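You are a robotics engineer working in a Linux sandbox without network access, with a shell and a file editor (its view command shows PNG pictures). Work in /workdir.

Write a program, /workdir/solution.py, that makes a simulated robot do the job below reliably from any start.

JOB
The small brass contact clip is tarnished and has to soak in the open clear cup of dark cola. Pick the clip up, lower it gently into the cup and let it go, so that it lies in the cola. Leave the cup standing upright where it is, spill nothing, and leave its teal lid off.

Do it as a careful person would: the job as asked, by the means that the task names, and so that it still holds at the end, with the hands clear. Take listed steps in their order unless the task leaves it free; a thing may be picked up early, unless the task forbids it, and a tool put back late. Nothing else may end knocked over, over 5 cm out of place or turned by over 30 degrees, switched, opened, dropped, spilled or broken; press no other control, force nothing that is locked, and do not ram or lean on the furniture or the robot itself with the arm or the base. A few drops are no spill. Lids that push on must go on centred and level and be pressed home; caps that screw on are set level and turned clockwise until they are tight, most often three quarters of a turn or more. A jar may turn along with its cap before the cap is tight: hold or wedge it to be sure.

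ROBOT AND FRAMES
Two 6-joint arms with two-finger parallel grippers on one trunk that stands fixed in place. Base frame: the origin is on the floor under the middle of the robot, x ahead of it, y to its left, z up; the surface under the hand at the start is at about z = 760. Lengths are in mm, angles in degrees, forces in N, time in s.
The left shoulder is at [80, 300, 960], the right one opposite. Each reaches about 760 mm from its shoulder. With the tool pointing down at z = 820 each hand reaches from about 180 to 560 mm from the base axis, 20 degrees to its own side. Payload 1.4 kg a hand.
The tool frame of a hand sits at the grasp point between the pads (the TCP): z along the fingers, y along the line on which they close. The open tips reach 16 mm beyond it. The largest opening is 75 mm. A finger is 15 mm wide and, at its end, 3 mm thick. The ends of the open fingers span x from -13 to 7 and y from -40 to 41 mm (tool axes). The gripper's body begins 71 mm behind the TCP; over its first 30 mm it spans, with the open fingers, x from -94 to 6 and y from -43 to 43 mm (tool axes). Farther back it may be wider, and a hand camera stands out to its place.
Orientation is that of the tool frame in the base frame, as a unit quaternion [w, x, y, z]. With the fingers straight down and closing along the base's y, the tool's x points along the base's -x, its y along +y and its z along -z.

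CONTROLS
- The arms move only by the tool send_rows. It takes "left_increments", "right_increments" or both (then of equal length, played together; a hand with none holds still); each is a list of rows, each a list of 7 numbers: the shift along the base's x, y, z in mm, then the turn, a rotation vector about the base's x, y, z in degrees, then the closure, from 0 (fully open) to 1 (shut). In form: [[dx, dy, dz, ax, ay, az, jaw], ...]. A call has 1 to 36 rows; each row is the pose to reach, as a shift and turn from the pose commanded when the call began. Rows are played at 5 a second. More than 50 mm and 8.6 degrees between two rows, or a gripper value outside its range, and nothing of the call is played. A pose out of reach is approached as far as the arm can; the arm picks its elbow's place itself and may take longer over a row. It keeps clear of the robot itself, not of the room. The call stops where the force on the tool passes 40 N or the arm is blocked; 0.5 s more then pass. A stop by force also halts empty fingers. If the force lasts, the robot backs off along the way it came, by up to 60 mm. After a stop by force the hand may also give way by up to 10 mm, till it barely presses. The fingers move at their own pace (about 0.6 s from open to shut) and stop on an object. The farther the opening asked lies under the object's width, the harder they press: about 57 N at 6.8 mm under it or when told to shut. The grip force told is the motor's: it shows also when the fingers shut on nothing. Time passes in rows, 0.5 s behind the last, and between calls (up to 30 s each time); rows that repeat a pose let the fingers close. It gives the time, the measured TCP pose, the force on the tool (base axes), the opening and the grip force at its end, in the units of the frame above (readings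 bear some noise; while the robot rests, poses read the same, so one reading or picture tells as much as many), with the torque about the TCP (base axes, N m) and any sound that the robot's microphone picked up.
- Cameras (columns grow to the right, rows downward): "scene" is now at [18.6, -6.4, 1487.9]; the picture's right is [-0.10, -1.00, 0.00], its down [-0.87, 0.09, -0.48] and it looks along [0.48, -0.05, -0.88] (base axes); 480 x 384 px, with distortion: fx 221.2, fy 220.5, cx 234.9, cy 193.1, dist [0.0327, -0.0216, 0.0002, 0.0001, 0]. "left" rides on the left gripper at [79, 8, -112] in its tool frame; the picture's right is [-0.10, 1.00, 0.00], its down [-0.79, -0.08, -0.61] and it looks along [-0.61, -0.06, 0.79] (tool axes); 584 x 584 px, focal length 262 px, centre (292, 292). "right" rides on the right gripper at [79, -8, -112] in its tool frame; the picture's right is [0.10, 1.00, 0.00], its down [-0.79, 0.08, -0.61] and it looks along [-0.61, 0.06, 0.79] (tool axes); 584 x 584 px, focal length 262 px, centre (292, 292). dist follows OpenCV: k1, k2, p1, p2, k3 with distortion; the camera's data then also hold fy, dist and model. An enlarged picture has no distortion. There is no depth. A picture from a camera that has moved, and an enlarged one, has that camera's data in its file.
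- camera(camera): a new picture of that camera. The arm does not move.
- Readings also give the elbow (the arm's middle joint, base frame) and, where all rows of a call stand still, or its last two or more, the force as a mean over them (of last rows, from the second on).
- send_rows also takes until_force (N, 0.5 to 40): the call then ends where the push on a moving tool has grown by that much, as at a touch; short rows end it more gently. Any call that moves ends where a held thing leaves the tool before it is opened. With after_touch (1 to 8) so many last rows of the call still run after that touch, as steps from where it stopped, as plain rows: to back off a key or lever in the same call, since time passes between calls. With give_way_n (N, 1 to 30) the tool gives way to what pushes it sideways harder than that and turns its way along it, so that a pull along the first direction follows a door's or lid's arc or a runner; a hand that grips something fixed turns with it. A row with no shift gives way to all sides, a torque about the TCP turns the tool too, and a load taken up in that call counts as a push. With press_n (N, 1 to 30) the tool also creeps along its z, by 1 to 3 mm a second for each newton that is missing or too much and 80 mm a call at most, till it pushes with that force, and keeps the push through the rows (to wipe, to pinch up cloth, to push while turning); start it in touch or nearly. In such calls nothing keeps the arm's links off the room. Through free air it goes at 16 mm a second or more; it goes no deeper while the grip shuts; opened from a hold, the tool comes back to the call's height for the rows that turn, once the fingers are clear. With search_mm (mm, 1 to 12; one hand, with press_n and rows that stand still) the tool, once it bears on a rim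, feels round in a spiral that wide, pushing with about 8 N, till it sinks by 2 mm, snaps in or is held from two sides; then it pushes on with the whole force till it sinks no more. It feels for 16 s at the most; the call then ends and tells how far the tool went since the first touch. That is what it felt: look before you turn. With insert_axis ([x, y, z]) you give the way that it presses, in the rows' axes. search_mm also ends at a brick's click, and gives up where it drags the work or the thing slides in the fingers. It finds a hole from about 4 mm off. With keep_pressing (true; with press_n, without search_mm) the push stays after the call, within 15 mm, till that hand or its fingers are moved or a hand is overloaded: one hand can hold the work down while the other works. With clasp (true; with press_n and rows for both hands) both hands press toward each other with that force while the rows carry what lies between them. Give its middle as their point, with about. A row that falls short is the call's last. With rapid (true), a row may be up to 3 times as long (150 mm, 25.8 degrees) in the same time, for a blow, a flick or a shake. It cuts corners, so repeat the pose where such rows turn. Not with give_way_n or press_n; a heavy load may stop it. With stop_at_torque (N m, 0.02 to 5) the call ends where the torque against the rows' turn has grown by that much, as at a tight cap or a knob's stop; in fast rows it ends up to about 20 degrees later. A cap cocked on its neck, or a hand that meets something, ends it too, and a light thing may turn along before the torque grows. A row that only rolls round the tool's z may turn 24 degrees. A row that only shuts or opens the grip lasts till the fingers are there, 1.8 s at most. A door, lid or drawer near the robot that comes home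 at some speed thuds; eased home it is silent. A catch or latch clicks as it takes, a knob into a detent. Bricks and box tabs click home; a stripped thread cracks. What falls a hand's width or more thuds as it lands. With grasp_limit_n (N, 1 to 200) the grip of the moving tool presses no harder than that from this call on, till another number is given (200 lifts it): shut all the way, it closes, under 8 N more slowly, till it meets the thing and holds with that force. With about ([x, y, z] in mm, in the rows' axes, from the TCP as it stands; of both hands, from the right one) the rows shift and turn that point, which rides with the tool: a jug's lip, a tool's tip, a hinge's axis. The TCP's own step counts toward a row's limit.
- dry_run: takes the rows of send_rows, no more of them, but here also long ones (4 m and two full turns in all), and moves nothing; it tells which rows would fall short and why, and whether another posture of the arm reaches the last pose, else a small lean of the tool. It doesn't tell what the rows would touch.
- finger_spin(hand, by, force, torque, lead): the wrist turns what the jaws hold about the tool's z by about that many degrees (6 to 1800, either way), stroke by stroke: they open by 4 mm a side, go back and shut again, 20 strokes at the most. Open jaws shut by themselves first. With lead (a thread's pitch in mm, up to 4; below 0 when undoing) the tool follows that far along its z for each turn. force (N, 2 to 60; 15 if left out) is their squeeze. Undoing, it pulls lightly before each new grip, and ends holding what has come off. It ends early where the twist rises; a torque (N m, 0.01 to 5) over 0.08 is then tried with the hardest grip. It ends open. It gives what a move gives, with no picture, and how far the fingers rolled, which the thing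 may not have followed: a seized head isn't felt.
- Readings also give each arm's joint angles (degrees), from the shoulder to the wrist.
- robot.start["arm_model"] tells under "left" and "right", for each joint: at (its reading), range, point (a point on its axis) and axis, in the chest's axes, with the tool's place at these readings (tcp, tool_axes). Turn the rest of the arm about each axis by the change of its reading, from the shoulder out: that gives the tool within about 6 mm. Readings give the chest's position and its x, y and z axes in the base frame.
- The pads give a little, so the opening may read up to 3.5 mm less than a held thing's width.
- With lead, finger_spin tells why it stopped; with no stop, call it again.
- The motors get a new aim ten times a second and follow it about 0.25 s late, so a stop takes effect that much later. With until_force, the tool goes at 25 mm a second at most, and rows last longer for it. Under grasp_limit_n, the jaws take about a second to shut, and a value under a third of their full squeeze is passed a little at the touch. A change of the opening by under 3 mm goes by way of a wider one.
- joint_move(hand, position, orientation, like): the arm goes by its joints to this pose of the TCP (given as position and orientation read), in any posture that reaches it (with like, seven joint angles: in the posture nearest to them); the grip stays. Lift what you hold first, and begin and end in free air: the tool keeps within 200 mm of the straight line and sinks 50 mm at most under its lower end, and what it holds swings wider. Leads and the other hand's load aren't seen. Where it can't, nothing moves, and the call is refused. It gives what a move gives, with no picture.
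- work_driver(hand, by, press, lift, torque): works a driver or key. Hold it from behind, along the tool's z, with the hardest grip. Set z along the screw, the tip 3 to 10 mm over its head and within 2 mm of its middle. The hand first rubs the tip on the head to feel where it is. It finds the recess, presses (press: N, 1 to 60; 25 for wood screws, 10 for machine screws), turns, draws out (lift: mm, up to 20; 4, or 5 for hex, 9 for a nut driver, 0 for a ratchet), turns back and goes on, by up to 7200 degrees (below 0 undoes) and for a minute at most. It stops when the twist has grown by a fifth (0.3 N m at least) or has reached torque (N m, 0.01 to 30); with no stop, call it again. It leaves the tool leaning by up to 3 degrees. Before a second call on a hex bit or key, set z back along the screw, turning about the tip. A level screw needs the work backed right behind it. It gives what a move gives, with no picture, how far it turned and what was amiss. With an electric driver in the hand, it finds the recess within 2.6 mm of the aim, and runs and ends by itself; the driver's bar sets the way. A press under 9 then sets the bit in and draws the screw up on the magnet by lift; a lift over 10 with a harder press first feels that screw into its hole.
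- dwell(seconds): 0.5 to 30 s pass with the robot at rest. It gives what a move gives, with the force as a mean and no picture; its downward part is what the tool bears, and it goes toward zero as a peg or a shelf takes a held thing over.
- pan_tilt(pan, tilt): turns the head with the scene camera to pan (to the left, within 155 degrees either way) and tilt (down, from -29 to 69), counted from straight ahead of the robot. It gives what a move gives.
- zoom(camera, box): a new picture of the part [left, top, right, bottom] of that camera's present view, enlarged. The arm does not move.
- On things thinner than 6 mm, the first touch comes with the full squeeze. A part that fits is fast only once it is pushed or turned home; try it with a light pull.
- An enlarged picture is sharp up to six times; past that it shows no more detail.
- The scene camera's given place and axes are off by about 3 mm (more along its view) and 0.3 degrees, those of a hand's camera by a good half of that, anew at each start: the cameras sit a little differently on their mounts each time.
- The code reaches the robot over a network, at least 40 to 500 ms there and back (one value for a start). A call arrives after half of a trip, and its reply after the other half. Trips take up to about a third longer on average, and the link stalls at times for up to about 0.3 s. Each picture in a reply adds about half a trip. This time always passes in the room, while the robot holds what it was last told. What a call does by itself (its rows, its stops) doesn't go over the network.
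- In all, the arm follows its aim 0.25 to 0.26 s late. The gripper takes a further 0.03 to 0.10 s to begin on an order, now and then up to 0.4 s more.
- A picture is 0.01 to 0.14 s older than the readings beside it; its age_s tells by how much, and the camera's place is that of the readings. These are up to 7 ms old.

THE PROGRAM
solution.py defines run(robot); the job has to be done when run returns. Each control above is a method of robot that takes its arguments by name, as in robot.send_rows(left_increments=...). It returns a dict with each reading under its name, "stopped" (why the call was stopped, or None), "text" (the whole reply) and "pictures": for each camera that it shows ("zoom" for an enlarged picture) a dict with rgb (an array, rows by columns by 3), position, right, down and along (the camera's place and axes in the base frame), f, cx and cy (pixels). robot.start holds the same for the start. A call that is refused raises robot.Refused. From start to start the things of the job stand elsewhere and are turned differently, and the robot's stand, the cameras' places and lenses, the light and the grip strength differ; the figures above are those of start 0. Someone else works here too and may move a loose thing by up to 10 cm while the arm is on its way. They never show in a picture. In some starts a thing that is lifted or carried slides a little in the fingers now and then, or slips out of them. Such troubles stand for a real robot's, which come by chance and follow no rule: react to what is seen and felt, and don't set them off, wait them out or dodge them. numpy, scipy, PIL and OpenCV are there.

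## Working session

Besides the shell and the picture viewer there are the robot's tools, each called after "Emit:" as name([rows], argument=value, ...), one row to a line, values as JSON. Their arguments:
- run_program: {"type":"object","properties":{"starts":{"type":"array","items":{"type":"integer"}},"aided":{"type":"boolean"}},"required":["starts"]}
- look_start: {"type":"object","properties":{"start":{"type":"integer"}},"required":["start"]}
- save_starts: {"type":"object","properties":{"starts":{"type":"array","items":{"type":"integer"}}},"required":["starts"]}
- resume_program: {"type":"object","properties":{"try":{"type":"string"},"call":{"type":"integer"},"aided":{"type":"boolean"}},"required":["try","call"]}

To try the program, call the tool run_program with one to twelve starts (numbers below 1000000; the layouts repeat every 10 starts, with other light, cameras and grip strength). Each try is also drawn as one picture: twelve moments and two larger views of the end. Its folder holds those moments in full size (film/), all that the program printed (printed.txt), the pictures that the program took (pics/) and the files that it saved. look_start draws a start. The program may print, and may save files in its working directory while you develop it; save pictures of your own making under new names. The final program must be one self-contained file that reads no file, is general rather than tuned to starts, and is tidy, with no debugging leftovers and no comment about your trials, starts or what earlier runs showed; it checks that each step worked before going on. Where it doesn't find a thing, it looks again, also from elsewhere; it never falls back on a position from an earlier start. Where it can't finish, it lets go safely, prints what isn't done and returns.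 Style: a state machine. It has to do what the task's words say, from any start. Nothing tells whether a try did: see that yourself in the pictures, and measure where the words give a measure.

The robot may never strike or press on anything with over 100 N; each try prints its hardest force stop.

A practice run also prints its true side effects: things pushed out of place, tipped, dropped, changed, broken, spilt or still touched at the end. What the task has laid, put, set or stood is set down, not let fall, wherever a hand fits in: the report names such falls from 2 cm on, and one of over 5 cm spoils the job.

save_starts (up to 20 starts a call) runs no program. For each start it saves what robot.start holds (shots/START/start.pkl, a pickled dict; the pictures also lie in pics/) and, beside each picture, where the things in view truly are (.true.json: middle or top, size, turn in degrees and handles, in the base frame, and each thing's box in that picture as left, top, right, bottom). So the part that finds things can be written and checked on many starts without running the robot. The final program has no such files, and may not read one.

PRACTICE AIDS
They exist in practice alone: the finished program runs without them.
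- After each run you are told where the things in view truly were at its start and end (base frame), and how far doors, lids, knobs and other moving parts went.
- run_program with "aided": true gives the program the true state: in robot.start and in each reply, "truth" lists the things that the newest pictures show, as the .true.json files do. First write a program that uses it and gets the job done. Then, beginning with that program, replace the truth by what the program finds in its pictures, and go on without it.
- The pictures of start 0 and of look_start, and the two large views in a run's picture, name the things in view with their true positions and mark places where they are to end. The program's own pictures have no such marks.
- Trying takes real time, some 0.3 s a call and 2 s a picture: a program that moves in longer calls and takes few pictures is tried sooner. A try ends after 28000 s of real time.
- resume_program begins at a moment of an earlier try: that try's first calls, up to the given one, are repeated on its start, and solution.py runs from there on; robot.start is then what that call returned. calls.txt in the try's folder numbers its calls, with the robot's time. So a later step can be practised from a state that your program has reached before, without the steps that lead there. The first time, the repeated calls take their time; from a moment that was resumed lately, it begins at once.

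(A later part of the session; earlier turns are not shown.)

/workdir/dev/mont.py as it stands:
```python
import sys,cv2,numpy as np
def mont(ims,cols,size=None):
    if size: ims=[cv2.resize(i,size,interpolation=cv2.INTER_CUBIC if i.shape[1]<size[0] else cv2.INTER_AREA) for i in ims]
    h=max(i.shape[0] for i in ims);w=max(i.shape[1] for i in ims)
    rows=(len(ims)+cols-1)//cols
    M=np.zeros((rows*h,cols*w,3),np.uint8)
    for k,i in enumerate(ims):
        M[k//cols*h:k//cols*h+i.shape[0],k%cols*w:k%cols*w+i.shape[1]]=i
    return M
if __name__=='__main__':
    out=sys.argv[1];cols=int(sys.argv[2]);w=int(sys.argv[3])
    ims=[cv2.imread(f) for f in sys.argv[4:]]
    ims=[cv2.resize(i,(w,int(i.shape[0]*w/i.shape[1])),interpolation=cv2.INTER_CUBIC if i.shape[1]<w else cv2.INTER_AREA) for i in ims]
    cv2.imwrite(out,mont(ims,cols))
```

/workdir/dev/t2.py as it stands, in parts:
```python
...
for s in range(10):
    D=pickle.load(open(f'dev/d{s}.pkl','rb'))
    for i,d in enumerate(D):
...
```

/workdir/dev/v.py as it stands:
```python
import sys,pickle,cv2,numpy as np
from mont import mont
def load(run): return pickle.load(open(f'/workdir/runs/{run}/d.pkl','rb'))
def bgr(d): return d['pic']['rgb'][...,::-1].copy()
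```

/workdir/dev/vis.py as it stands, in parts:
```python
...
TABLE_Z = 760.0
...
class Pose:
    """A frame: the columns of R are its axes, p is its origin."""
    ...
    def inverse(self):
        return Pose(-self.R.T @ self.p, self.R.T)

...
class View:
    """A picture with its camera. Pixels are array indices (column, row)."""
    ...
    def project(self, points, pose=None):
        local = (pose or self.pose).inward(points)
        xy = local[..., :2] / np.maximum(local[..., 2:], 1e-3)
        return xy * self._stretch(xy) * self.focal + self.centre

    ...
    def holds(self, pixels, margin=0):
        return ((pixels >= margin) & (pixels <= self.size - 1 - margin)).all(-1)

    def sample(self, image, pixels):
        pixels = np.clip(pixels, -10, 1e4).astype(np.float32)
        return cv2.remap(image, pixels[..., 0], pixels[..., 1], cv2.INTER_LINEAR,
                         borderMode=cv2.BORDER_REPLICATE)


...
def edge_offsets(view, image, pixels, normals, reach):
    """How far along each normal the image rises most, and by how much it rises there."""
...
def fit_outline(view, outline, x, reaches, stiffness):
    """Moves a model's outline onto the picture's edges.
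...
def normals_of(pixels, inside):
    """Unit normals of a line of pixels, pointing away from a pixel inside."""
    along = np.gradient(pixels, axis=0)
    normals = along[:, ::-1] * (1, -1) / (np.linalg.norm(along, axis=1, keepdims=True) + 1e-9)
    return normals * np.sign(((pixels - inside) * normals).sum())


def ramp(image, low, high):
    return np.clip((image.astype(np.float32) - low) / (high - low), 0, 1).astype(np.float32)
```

View /workdir/dev/m1.png

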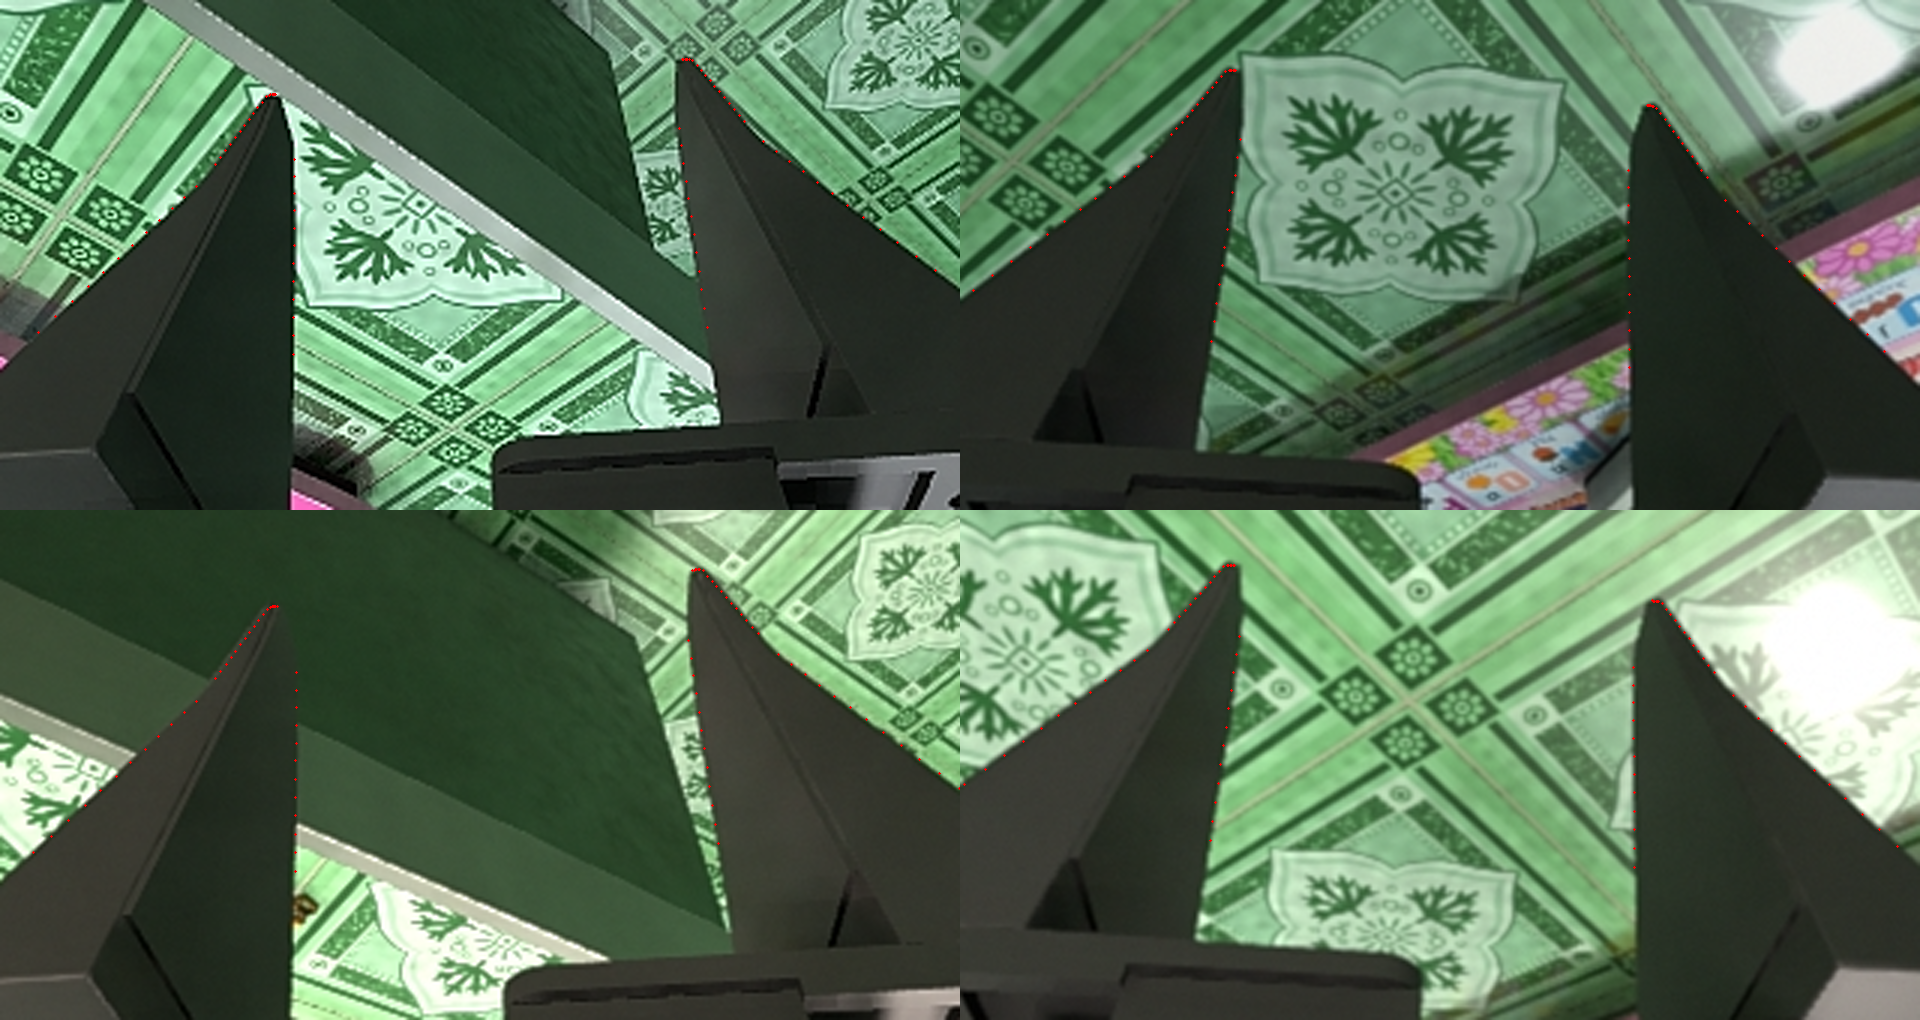

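```bash
cd /workdir; cat >> dev/vis.py <<'E'


# ---------------------------------------------------------------- the cup

RIM_Z = TABLE_Z + 88.0
RIM_INSIDE = 39.3
COLA_Z = TABLE_Z + 33.0
COLA_FOOT = 31.0
COLA_TOP = 34.0


def circle(centre, radius, z, count=72):
    angle = np.linspace(0, 2 * np.pi, count, endpoint=False)
    return np.column_stack([centre[0] + radius * np.cos(angle), centre[1] + radius * np.sin(angle), np.full(count, z)])


def enclosed(polygon, pixels):
    """Depth of each pixel within a polygon; below zero outside."""
    polygon = polygon.astype(np.float32)
    return np.array([cv2.pointPolygonTest(polygon, (float(u), float(v)), True) for u, v in pixels])


def fit_cup(view, centre, reach_mm=9.0):
    """Fits the cola's outline and the near rim, starting at centre. Gives the cup's axis, or None."""
    middle = np.array([*centre, COLA_Z])
    scale = view.focal[0] / np.linalg.norm(middle - view.pose.p)
    foot, top, rim = (view.project(circle(centre, *c))
                      for c in ((COLA_FOOT, TABLE_Z + 2), (COLA_TOP, COLA_Z), (RIM_INSIDE, RIM_Z)))
    if view.holds(np.vstack([foot, top])).mean() < 0.8:
        return None
    hull = cv2.convexHull(np.vstack([foot, top]).astype(np.float32))[:, 0]
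    low, high = hull.min(0), hull.max(0)
    probes = low + (high - low) * np.mgrid[0:1:22j, 0:1:22j].reshape(2, -1).T
    probes = probes[enclosed(hull, probes) > 3 * scale]
    bright = view.rgb.max(2)
    shades = view.sample(bright, probes[None])[0]
    in_rim = enclosed(rim, probes)
    if (in_rim < -3 * scale).sum() < 10:
        return None
    wall = np.median(shades[in_rim < -3 * scale])
    bare = shades[in_rim > 2 * scale]
    black = np.median(bare) if len(bare) > 8 else 0.4 * wall
    if black > 0.7 * wall:
        return None
    outside = ramp(bright, 1.05 * wall, 1.5 * wall)
    walled = ramp(bright, black + 0.1 * (wall - black), black + 0.9 * (wall - black))
    inside = view.project(middle)
    on_foot = (enclosed(hull, foot) < 0.3) & (enclosed(rim, foot) < 0)
    on_top = enclosed(hull, top) < 0.3
    open_top = enclosed(rim, top) > 0
    on_rim = enclosed(top, rim) > 3 * scale
    if on_top.sum() < 8 or on_foot.sum() < 8:
        return None

    def outline(x, m=(COLA_FOOT,COLA_TOP,RIM_INSIDE)):
        parts = []
        for image, radius, z, keep in ((outside, m[0], TABLE_Z + 2, on_foot),
                                       (outside, m[1], COLA_Z + x[2], on_top),
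                                       (walled, m[2], RIM_Z, on_rim)):
            pixels = view.project(circle(x[:2], radius, z))
            if keep.any():
                parts.append((image, pixels[keep], normals_of(pixels, pixels.mean(0))[keep]))
        return parts

    reaches = [max(2.0, r * scale) for r in (reach_mm, 4.0, 2.0, 1.6)]
    x, shares = fit_outline(view, outline, [*centre, 0.0], reaches, np.array([0.01, 0.01, 0.3]))
    return x, shares, outline, wall, black
E
cat > dev/t.py <<'E'
from v import *
from vis import *
np.set_printoptions(precision=2,suppress=True,linewidth=170)
ims=[];res=[];mo=[]
for s in range(10):
    D=pickle.load(open(f'dev/d{s}.pkl','rb'));out=[]
    for d in D:
        if d['tag'] in('hclip','hcup','start') and s in(2,3): print((Pose(d['p'],d['R']).inverse()*View(d['pic']).pose).p)
        if d['tag'] in('zcup','hcup'):
            V=View(d['pic'])
            if 'cam' in d: V.pose=Pose(*d['cam'])
            c=np.array(d['truth']['drinking cup']['centre'][:2])
            r=fit_cup(V,c);r=r and fit_cup(V,r[0][:2])
            if r is None: print(s,d['tag'],None);continue
            x,q,outline,wall,black=r
            out.append('%s %s %d/%d'%(x-[*c,0],np.round(q,1),wall,black))
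            parts=outline(x);o=[edge_offsets(V,*p,3) for p in parts]
            px=np.concatenate([p[1] for p in parts]);n=np.concatenate([p[2] for p in parts])
            m=np.array([COLA_FOOT,COLA_TOP,RIM_INSIDE])
            J=np.column_stack([((np.concatenate([p[1] for p in outline(x,m+.05*u)])-px)*n).sum(1)/.05 for u in np.eye(3)])
            Jx=np.column_stack([((np.concatenate([p[1] for p in outline(x+.05*u)])-px)*n).sum(1)/.05 for u in np.eye(3)])
            res.append((J,np.concatenate([a for a,b in o]),np.clip(np.concatenate([b for a,b in o])/.3,0,1),Jx,s,x.copy()))
            if s in(2,4,5,6):
                u=px.mean(0);h=75;x0,y0=u-h;k=2
                im=cv2.warpAffine(bgr(d),np.array([[k,0,-x0*k],[0,k,-y0*k]]),(300,300),flags=cv2.INTER_CUBIC)
                for p in px: cv2.circle(im,tuple(((p-[x0,y0])*k).round().astype(int)),1,(0,0,255),-1)
                ims.append(im)
    print(s,' | '.join(out))
x0=np.array([[r[5] for r in res if r[4]==s][0][:2] for s in range(10)])
f=least_squares(lambda d:np.concatenate([w_*(J@d[:3]+Jx@(np.r_[x0[s]+d[4+2*s:6+2*s],d[3]]-x)-o) for J,o,w_,Jx,s,x in res]),np.zeros(24),loss='cauchy',f_scale=.5)
print(f.x[:4],np.median(abs(f.fun)))
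cv2.imwrite('dev/m1.png',mont(ims,6))
E
python3 dev/t.py
```

```text
0 [-3.81  4.63  1.01] [0.1 0.8 0.7] 84/11 | [-2.02  3.54 -1.74] [0.4 0.7 1. ] 72/13 | [-2.19  3.31 -2.04] [0.3 0.9 1. ] 65/23
1 [ 2.78  1.53 -0.1 ] [0.2 0.9 1. ] 68/15 | [ 2.84  0.98 -1.48] [0.3 0.8 1. ] 75/12 | [ 2.36  1.23 -1.85] [0.4 0.7 1. ] 67/22
[  79.09    7.92 -111.37]
[  79.18    7.48 -111.18]
[  79.14    7.82 -111.47]
[  79.17    7.93 -111.21]
[  79.58    7.77 -111.65]
[  79.66    7.73 -111.58]
2 [-6.31 -2.06  4.11] [0.8 0.9 0. ] 76/21 | [-3.43 -1.83 -1.57] [0.3 0.8 1. ] 78/15 | [-5.46 -0.66 -0.06] [0.8 0.8 0. ] 72/25
[  78.82    7.62 -111.3 ]
[  79.12    7.4  -110.87]
[  79.27    7.79 -111.09]
[  79.03    7.73 -110.8 ]
[  79.33    7.85 -111.13]
[  79.41    7.85 -111.8 ]
3 [-1.77 -2.11  3.76] [0.8 0.8 0. ] 72/15 | [-1.6  -0.89  2.76] [0.7 0.8 0. ] 70/14 | [-1.31 -0.84  0.79] [0.8 0.8 0. ] 57/19
4 [-2.55 -4.36  1.05] [0.9 0.9 0. ] 71/9 | [-0.84 -4.24 -1.27] [0.3 0.8 1. ] 52/8 | [-0.93 -4.01 -2.16] [0.2 0.8 1. ] 46/14
5 hcup None
5 [-9.29 -0.17  1.34] [0.9 0.9 0. ] 67/8 | [-7.04 -0.11 -2.7 ] [0.  0.8 1. ] 69/17
6 [ 4.8   1.63 -0.13] [0.2 0.8 0.9] 68/13 | [ 5.08  1.75 -0.85] [0.2 0.8 1. ] 83/17 | [ 5.16  1.63 -1.38] [0.2 0.9 1. ] 79/27
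7 [-1.34 -2.84 -0.4 ] [0.2 0.7 1. ] 81/23 | [-1.06 -3.05 -1.51] [0.2 0.8 1. ] 76/12 | [-1.25 -3.47 -2.35] [0.1 0.8 1. ] 66/22
8 [-2.75  2.17  1.6 ] [0.8 0.9 0. ] 67/10 | [-3.21  3.34  1.71] [0.8 0.8 0. ] 67/18 | [-2.73  3.36  0.23] [0.9 0.9 0. ] 64/24
9 [5.05 3.47 2.95] [0.8 0.8 0.1] 69/16 | [ 7.63  2.67 -0.88] [0.5 0.8 1. ] 68/13 | [ 7.41  2.64 -1.36] [0.2 0.9 1. ] 71/23
[ 1.79  0.97 -0.34 -2.5 ] 0.4665458149597794
```

View /workdir/dev/m1.png

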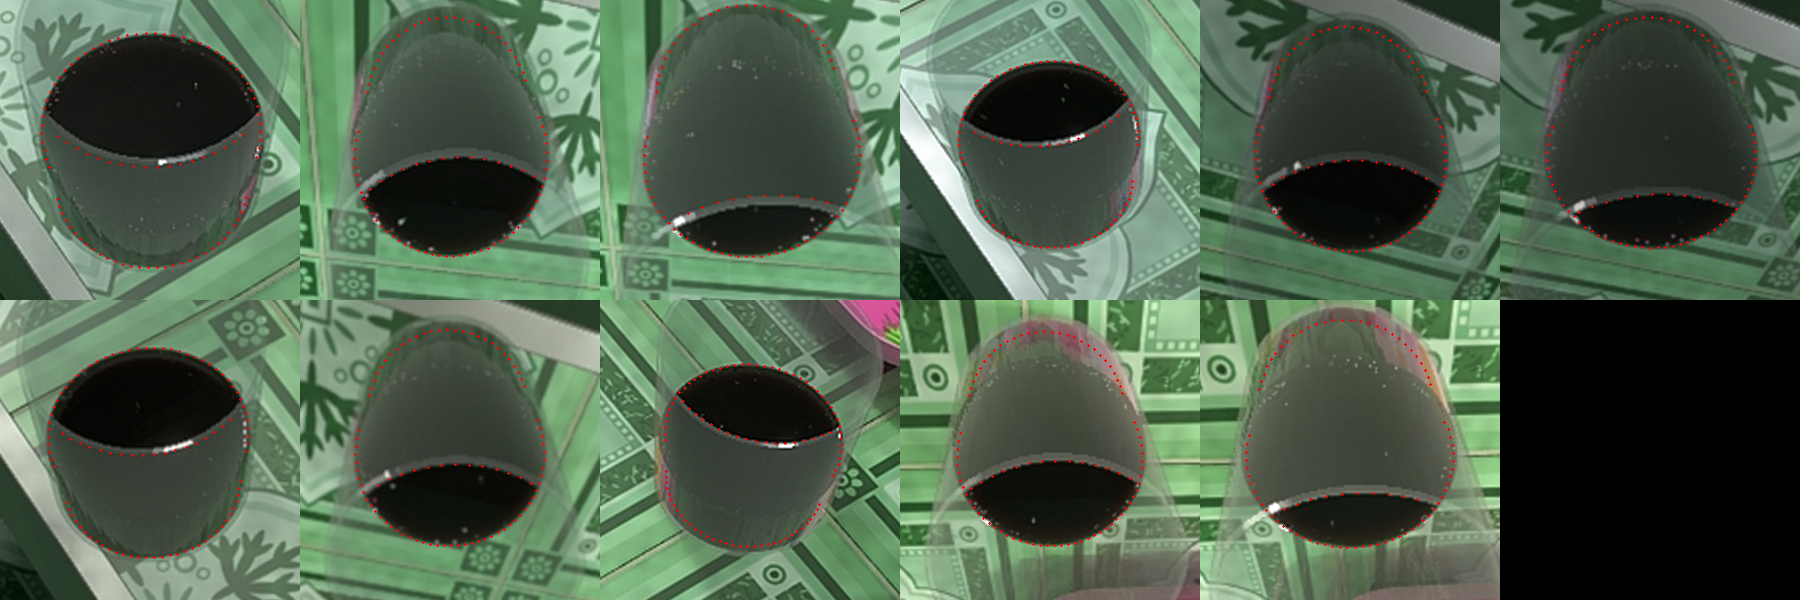

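```bash
cd /workdir; ls; ls dev runs; cat dev/vis.py
```

```text
dev
pics
runs
shots
solution.py
start0
dev:
d0.pkl
d1.pkl
d2.pkl
d3.pkl
d4.pkl
d5.pkl
d6.pkl
d7.pkl
d8.pkl
d9.pkl
g.py
kin.py
lib0.py
m1.png
m2.png
mont.py
t.py
t2.py
v.py
vis.py

runs:
002_start1
003_start0
004_start0
005_start0
005_start1
005_start2
005_start3
005_start4
005_start5
005_start6
005_start7
005_start8
005_start9
006_start0
006_start7
007_start6
007_start7
007_start8
import math

import cv2
import numpy as np
from scipy.optimize import least_squares
from scipy.spatial.transform import Rotation

TABLE_Z = 760.0


def rot(vector):
    """Rotation matrix of a rotation vector in degrees."""
    return cv2.Rodrigues(np.radians(np.asarray(vector, float)))[0]


def rotvec(matrix):
    """Rotation vector, in degrees, of a rotation matrix."""
    return Rotation.from_matrix(matrix).as_rotvec(degrees=True)


class Pose:
    """A frame: the columns of R are its axes, p is its origin."""

    def __init__(self, p, R):
        self.p, self.R = np.array(p, float), np.array(R, float)

    def __mul__(self, other):
        return Pose(self.p + self.R @ other.p, self.R @ other.R)

    def inverse(self):
        return Pose(-self.R.T @ self.p, self.R.T)

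    def outward(self, points):
        return np.asarray(points, float) @ self.R.T + self.p

    def inward(self, points):
        return (np.asarray(points, float) - self.p) @ self.R


class View:
    """A picture with its camera. Pixels are array indices (column, row)."""

    def __init__(self, picture):
        self.rgb = np.ascontiguousarray(picture["rgb"])
        axes = np.column_stack([picture[k] for k in ("right", "down", "along")])
        self.pose = Pose(picture["position"], Rotation.from_matrix(axes).as_matrix())
        self.focal = np.array([picture["f"], picture.get("fy", picture["f"])], float)
        self.centre = np.array([picture["cx"], picture["cy"]], float) - 0.5
        self.radial = np.array(picture.get("dist", [0, 0])[:2], float)
        self.size = np.array(self.rgb.shape[1::-1])

    def _stretch(self, xy):
        r2 = np.minimum((xy * xy).sum(-1, keepdims=True), 2.0)
        return 1 + self.radial[0] * r2 + self.radial[1] * r2 * r2

    def project(self, points, pose=None):
        local = (pose or self.pose).inward(points)
        xy = local[..., :2] / np.maximum(local[..., 2:], 1e-3)
        return xy * self._stretch(xy) * self.focal + self.centre

    def rays(self, pixels):
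        seen = (np.asarray(pixels, float) - self.centre) / self.focal
        xy = seen / self._stretch(seen / self._stretch(seen))
        return np.concatenate([xy, np.ones_like(xy[..., :1])], -1) @ self.pose.R.T

    def on_plane(self, pixels, z):
        rays = self.rays(pixels)
        return self.pose.p + rays * (z - self.pose.p[2]) / np.minimum(rays[..., 2:], -1e-3)

    def holds(self, pixels, margin=0):
        return ((pixels >= margin) & (pixels <= self.size - 1 - margin)).all(-1)

    def sample(self, image, pixels):
        pixels = np.clip(pixels, -10, 1e4).astype(np.float32)
        return cv2.remap(image, pixels[..., 0], pixels[..., 1], cv2.INTER_LINEAR,
                         borderMode=cv2.BORDER_REPLICATE)


def table_grid(corner, shape, step):
    """Points of the table top; rows run along the base's x, columns along its y."""
    x, y = np.meshgrid(corner[0] + step * np.arange(shape[0]), corner[1] + step * np.arange(shape[1]),
                       indexing="ij")
    return np.dstack([x, y, np.full_like(x, TABLE_Z, float)])


def pattern(grey, step):
    """Local contrast of a top view, free of light and shade."""
    log = np.log(grey.astype(np.float32) + 12)
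    return cv2.GaussianBlur(log, (0, 0), 0.8 / step) - cv2.GaussianBlur(log, (0, 0), 6 / step)


class TableMap:
    """The table top from above, at 1 mm a pixel, put together from enlarged scene pictures."""

    CORNER, SHAPE = np.array([100.0, -650.0]), (900, 1300)

    def __init__(self):
        self.grey = np.full(self.SHAPE, 128, np.uint8)
        self.detail = np.zeros(self.SHAPE, np.float32)
        self.pattern = np.zeros(self.SHAPE, np.float32)

    def add(self, view):
        pixels = view.project(table_grid(self.CORNER, self.SHAPE, 1.0))
        better = view.holds(pixels, 2) & (self.detail <= view.focal[0])
        self.grey[better] = view.sample(view.rgb[..., 1], pixels)[better]
        self.detail[better] = view.focal[0]
        self.pattern = pattern(self.grey, 1.0)

    def _matches(self, view, pose, search):
        """Pairs of table points and pixels that show the same patch of the pattern."""
        half, reach = 13, 260
        origin = np.round(pose.p[:2] - reach - self.CORNER).astype(int)
        grid = table_grid(self.CORNER + origin, (2 * reach, 2 * reach), 1.0)
        pixels = view.project(grid, pose)
        top = pattern(view.sample(view.rgb[..., 1], pixels), 1.0)
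        steep = (pose.p[2] - TABLE_Z) / np.linalg.norm(grid - pose.p, axis=-1) > 0.3
        usable = view.holds(pixels, 2) & steep
        usable = cv2.erode(usable.astype(np.uint8), np.ones((2 * half + 1,) * 2), borderValue=0)
        corners = cv2.goodFeaturesToTrack(top, 260, 0.02, 9, mask=usable, blockSize=11)
        points, seen = [], []
        for col, row in ([] if corners is None else corners.reshape(-1, 2).astype(int)):
            low = origin + (row, col) - half - search
            high = low + 2 * (half + search) + 1
            if (low < 0).any() or (high > self.SHAPE).any():
                continue
            patch = top[row - half:row + half + 1, col - half:col + half + 1]
            score = cv2.matchTemplate(self.pattern[low[0]:high[0], low[1]:high[1]], patch, cv2.TM_CCOEFF_NORMED)
            i, j = np.unravel_index(score.argmax(), score.shape)
            if score[i, j] < 0.55 or min(i, j) == 0 or max(i, j) == 2 * search:
                continue
            shift = np.array([i + peak(score[i - 1:i + 2, j]), j + peak(score[i, j - 1:j + 2])]) - search
            points.append(grid[row, col] + [*shift, 0])
            seen.append(pixels[row, col])
        return np.array(points), np.array(seen)

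    def locate(self, view, guess):
        """The pose at which a hand camera's picture agrees with the map, or None."""
        pose = guess
        matrix = np.array([[view.focal[0], 0, view.centre[0]], [0, view.focal[1], view.centre[1]], [0, 0, 1]])
        for search, tolerance, needed in ((40, 4.0, 8), (8, 2.0, 16), (3, 1.2, 20)):
            points, seen = self._matches(view, pose, search)
            if len(points) < needed:
                return None
            found, turn, shift, agree = cv2.solvePnPRansac(points, seen, matrix, None, iterationsCount=1500,
                                                           reprojectionError=tolerance, confidence=0.9999,
                                                           flags=cv2.SOLVEPNP_AP3P)
            if not found or len(agree) < needed:
                return None
            points, seen = points[agree.ravel()], seen[agree.ravel()]

            def moved(x, start=pose):
                return Pose(start.p + x[:3], rot(x[3:]) @ start.R)

            fit = least_squares(lambda x: (view.project(points, moved(x)) - seen).ravel(), np.zeros(6),
                                loss="soft_l1", f_scale=0.5)
            pose = moved(fit.x)
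            self.dbg=(len(agree),np.sqrt((fit.fun**2).mean()),np.sqrt(np.diag(np.linalg.inv(fit.jac.T@fit.jac)))*.4,points,seen)
        return pose


def peak(three):
    """Offset of the top of the parabola through three equally spaced values."""
    return 0.5 * (three[0] - three[2]) / min(three[0] - 2 * three[1] + three[2], -1e-6)


def edge_offsets(view, image, pixels, normals, reach):
    """How far along each normal the image rises most, and by how much it rises there."""
    steps = np.arange(-reach - 1.5, reach + 1.6, 0.5)
    profile = view.sample(image, pixels[:, None] + normals[:, None] * steps[:, None])
    rise = profile[:, 4:] - profile[:, :-4]
    best = rise[:, 1:-1].argmax(1) + 1
    rows = np.arange(len(best))
    around = np.maximum(rise[rows[:, None], np.clip(best[:, None] + np.arange(-3, 4), 0, rise.shape[1] - 1)], 1e-4)
    offset = steps[best + 2] + 0.5 * (around ** 2 * np.arange(-3, 4)).sum(1) / (around ** 2).sum(1)
    return offset, rise[rows, best] * view.holds(pixels, reach)


def fit_outline(view, outline, x, reaches, stiffness):
    """Moves a model's outline onto the picture's edges.

    outline(x) gives a list of (image, pixels, normals); each image rises from 0 to 1 across its edge.
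    Gives the fitted x and, for each part, the share of its points that lie on an edge.
    """
    first = np.array(x, float)
    x = first.copy()
    for reach in reaches:
        parts = outline(x)
        found = [edge_offsets(view, *part, reach) for part in parts]
        offset, rise = (np.concatenate(column) for column in zip(*found))
        pixels, normals = (np.concatenate([part[k] for part in parts]) for k in (1, 2))
        slopes = np.column_stack([((np.concatenate([part[1] for part in outline(x + 0.05 * unit)]) - pixels)
                                   * normals).sum(1) / 0.05 for unit in np.eye(len(x))])
        weight = np.clip(rise / 0.3, 0, 1)
        x = x + least_squares(lambda d: np.r_[weight * (slopes @ d - offset), stiffness * (x + d - first)],
                              np.zeros(len(x)), loss="cauchy", f_scale=0.2 * reach).x
    found = [edge_offsets(view, *part, reaches[-1] + 1) for part in outline(x)]
    return x, [np.mean((abs(offset) < 0.6 * reaches[-1]) & (rise > 0.15)) for offset, rise in found]


def normals_of(pixels, inside):
    """Unit normals of a line of pixels, pointing away from a pixel inside."""
    along = np.gradient(pixels, axis=0)
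    normals = along[:, ::-1] * (1, -1) / (np.linalg.norm(along, axis=1, keepdims=True) + 1e-9)
    return normals * np.sign(((pixels - inside) * normals).sum())


def ramp(image, low, high):
    return np.clip((image.astype(np.float32) - low) / (high - low), 0, 1).astype(np.float32)


# ---------------------------------------------------------------- the cup

RIM_Z = TABLE_Z + 88.0
RIM_INSIDE = 39.3
COLA_Z = TABLE_Z + 33.0
COLA_FOOT = 31.0
COLA_TOP = 34.0


def circle(centre, radius, z, count=72):
    angle = np.linspace(0, 2 * np.pi, count, endpoint=False)
    return np.column_stack([centre[0] + radius * np.cos(angle), centre[1] + radius * np.sin(angle), np.full(count, z)])


def enclosed(polygon, pixels):
    """Depth of each pixel within a polygon; below zero outside."""
    polygon = polygon.astype(np.float32)
    return np.array([cv2.pointPolygonTest(polygon, (float(u), float(v)), True) for u, v in pixels])


def fit_cup(view, centre, reach_mm=9.0):
    """Fits the cola's outline and the near rim, starting at centre. Gives the cup's axis, or None."""
    middle = np.array([*centre, COLA_Z])
    scale = view.focal[0] / np.linalg.norm(middle - view.pose.p)
    foot, top, rim = (view.project(circle(centre, *c))
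                      for c in ((COLA_FOOT, TABLE_Z + 2), (COLA_TOP, COLA_Z), (RIM_INSIDE, RIM_Z)))
    if view.holds(np.vstack([foot, top])).mean() < 0.8:
        return None
    hull = cv2.convexHull(np.vstack([foot, top]).astype(np.float32))[:, 0]
    low, high = hull.min(0), hull.max(0)
    probes = low + (high - low) * np.mgrid[0:1:22j, 0:1:22j].reshape(2, -1).T
    probes = probes[enclosed(hull, probes) > 3 * scale]
    bright = view.rgb.max(2)
    shades = view.sample(bright, probes[None])[0]
    in_rim = enclosed(rim, probes)
    if (in_rim < -3 * scale).sum() < 10:
        return None
    wall = np.median(shades[in_rim < -3 * scale])
    bare = shades[in_rim > 2 * scale]
    black = np.median(bare) if len(bare) > 8 else 0.4 * wall
    if black > 0.7 * wall:
        return None
    outside = ramp(bright, 1.05 * wall, 1.5 * wall)
    walled = ramp(bright, black + 0.1 * (wall - black), black + 0.9 * (wall - black))
    inside = view.project(middle)
    on_foot = (enclosed(hull, foot) < 0.3) & (enclosed(rim, foot) < 0)
    on_top = enclosed(hull, top) < 0.3
    open_top = enclosed(rim, top) > 0
    on_rim = enclosed(top, rim) > 3 * scale
    if on_top.sum() < 8 or on_foot.sum() < 8:
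        return None

    def outline(x, m=(COLA_FOOT,COLA_TOP,RIM_INSIDE)):
        parts = []
        for image, radius, z, keep in ((outside, m[0], TABLE_Z + 2, on_foot),
                                       (outside, m[1], COLA_Z + x[2], on_top),
                                       (walled, m[2], RIM_Z, on_rim)):
            pixels = view.project(circle(x[:2], radius, z))
            if keep.any():
                parts.append((image, pixels[keep], normals_of(pixels, pixels.mean(0))[keep]))
        return parts

    reaches = [max(2.0, r * scale) for r in (reach_mm, 4.0, 2.0, 1.6)]
    x, shares = fit_outline(view, outline, [*centre, 0.0], reaches, np.array([0.01, 0.01, 0.3]))
    return x, shares, outline, wall, black
```

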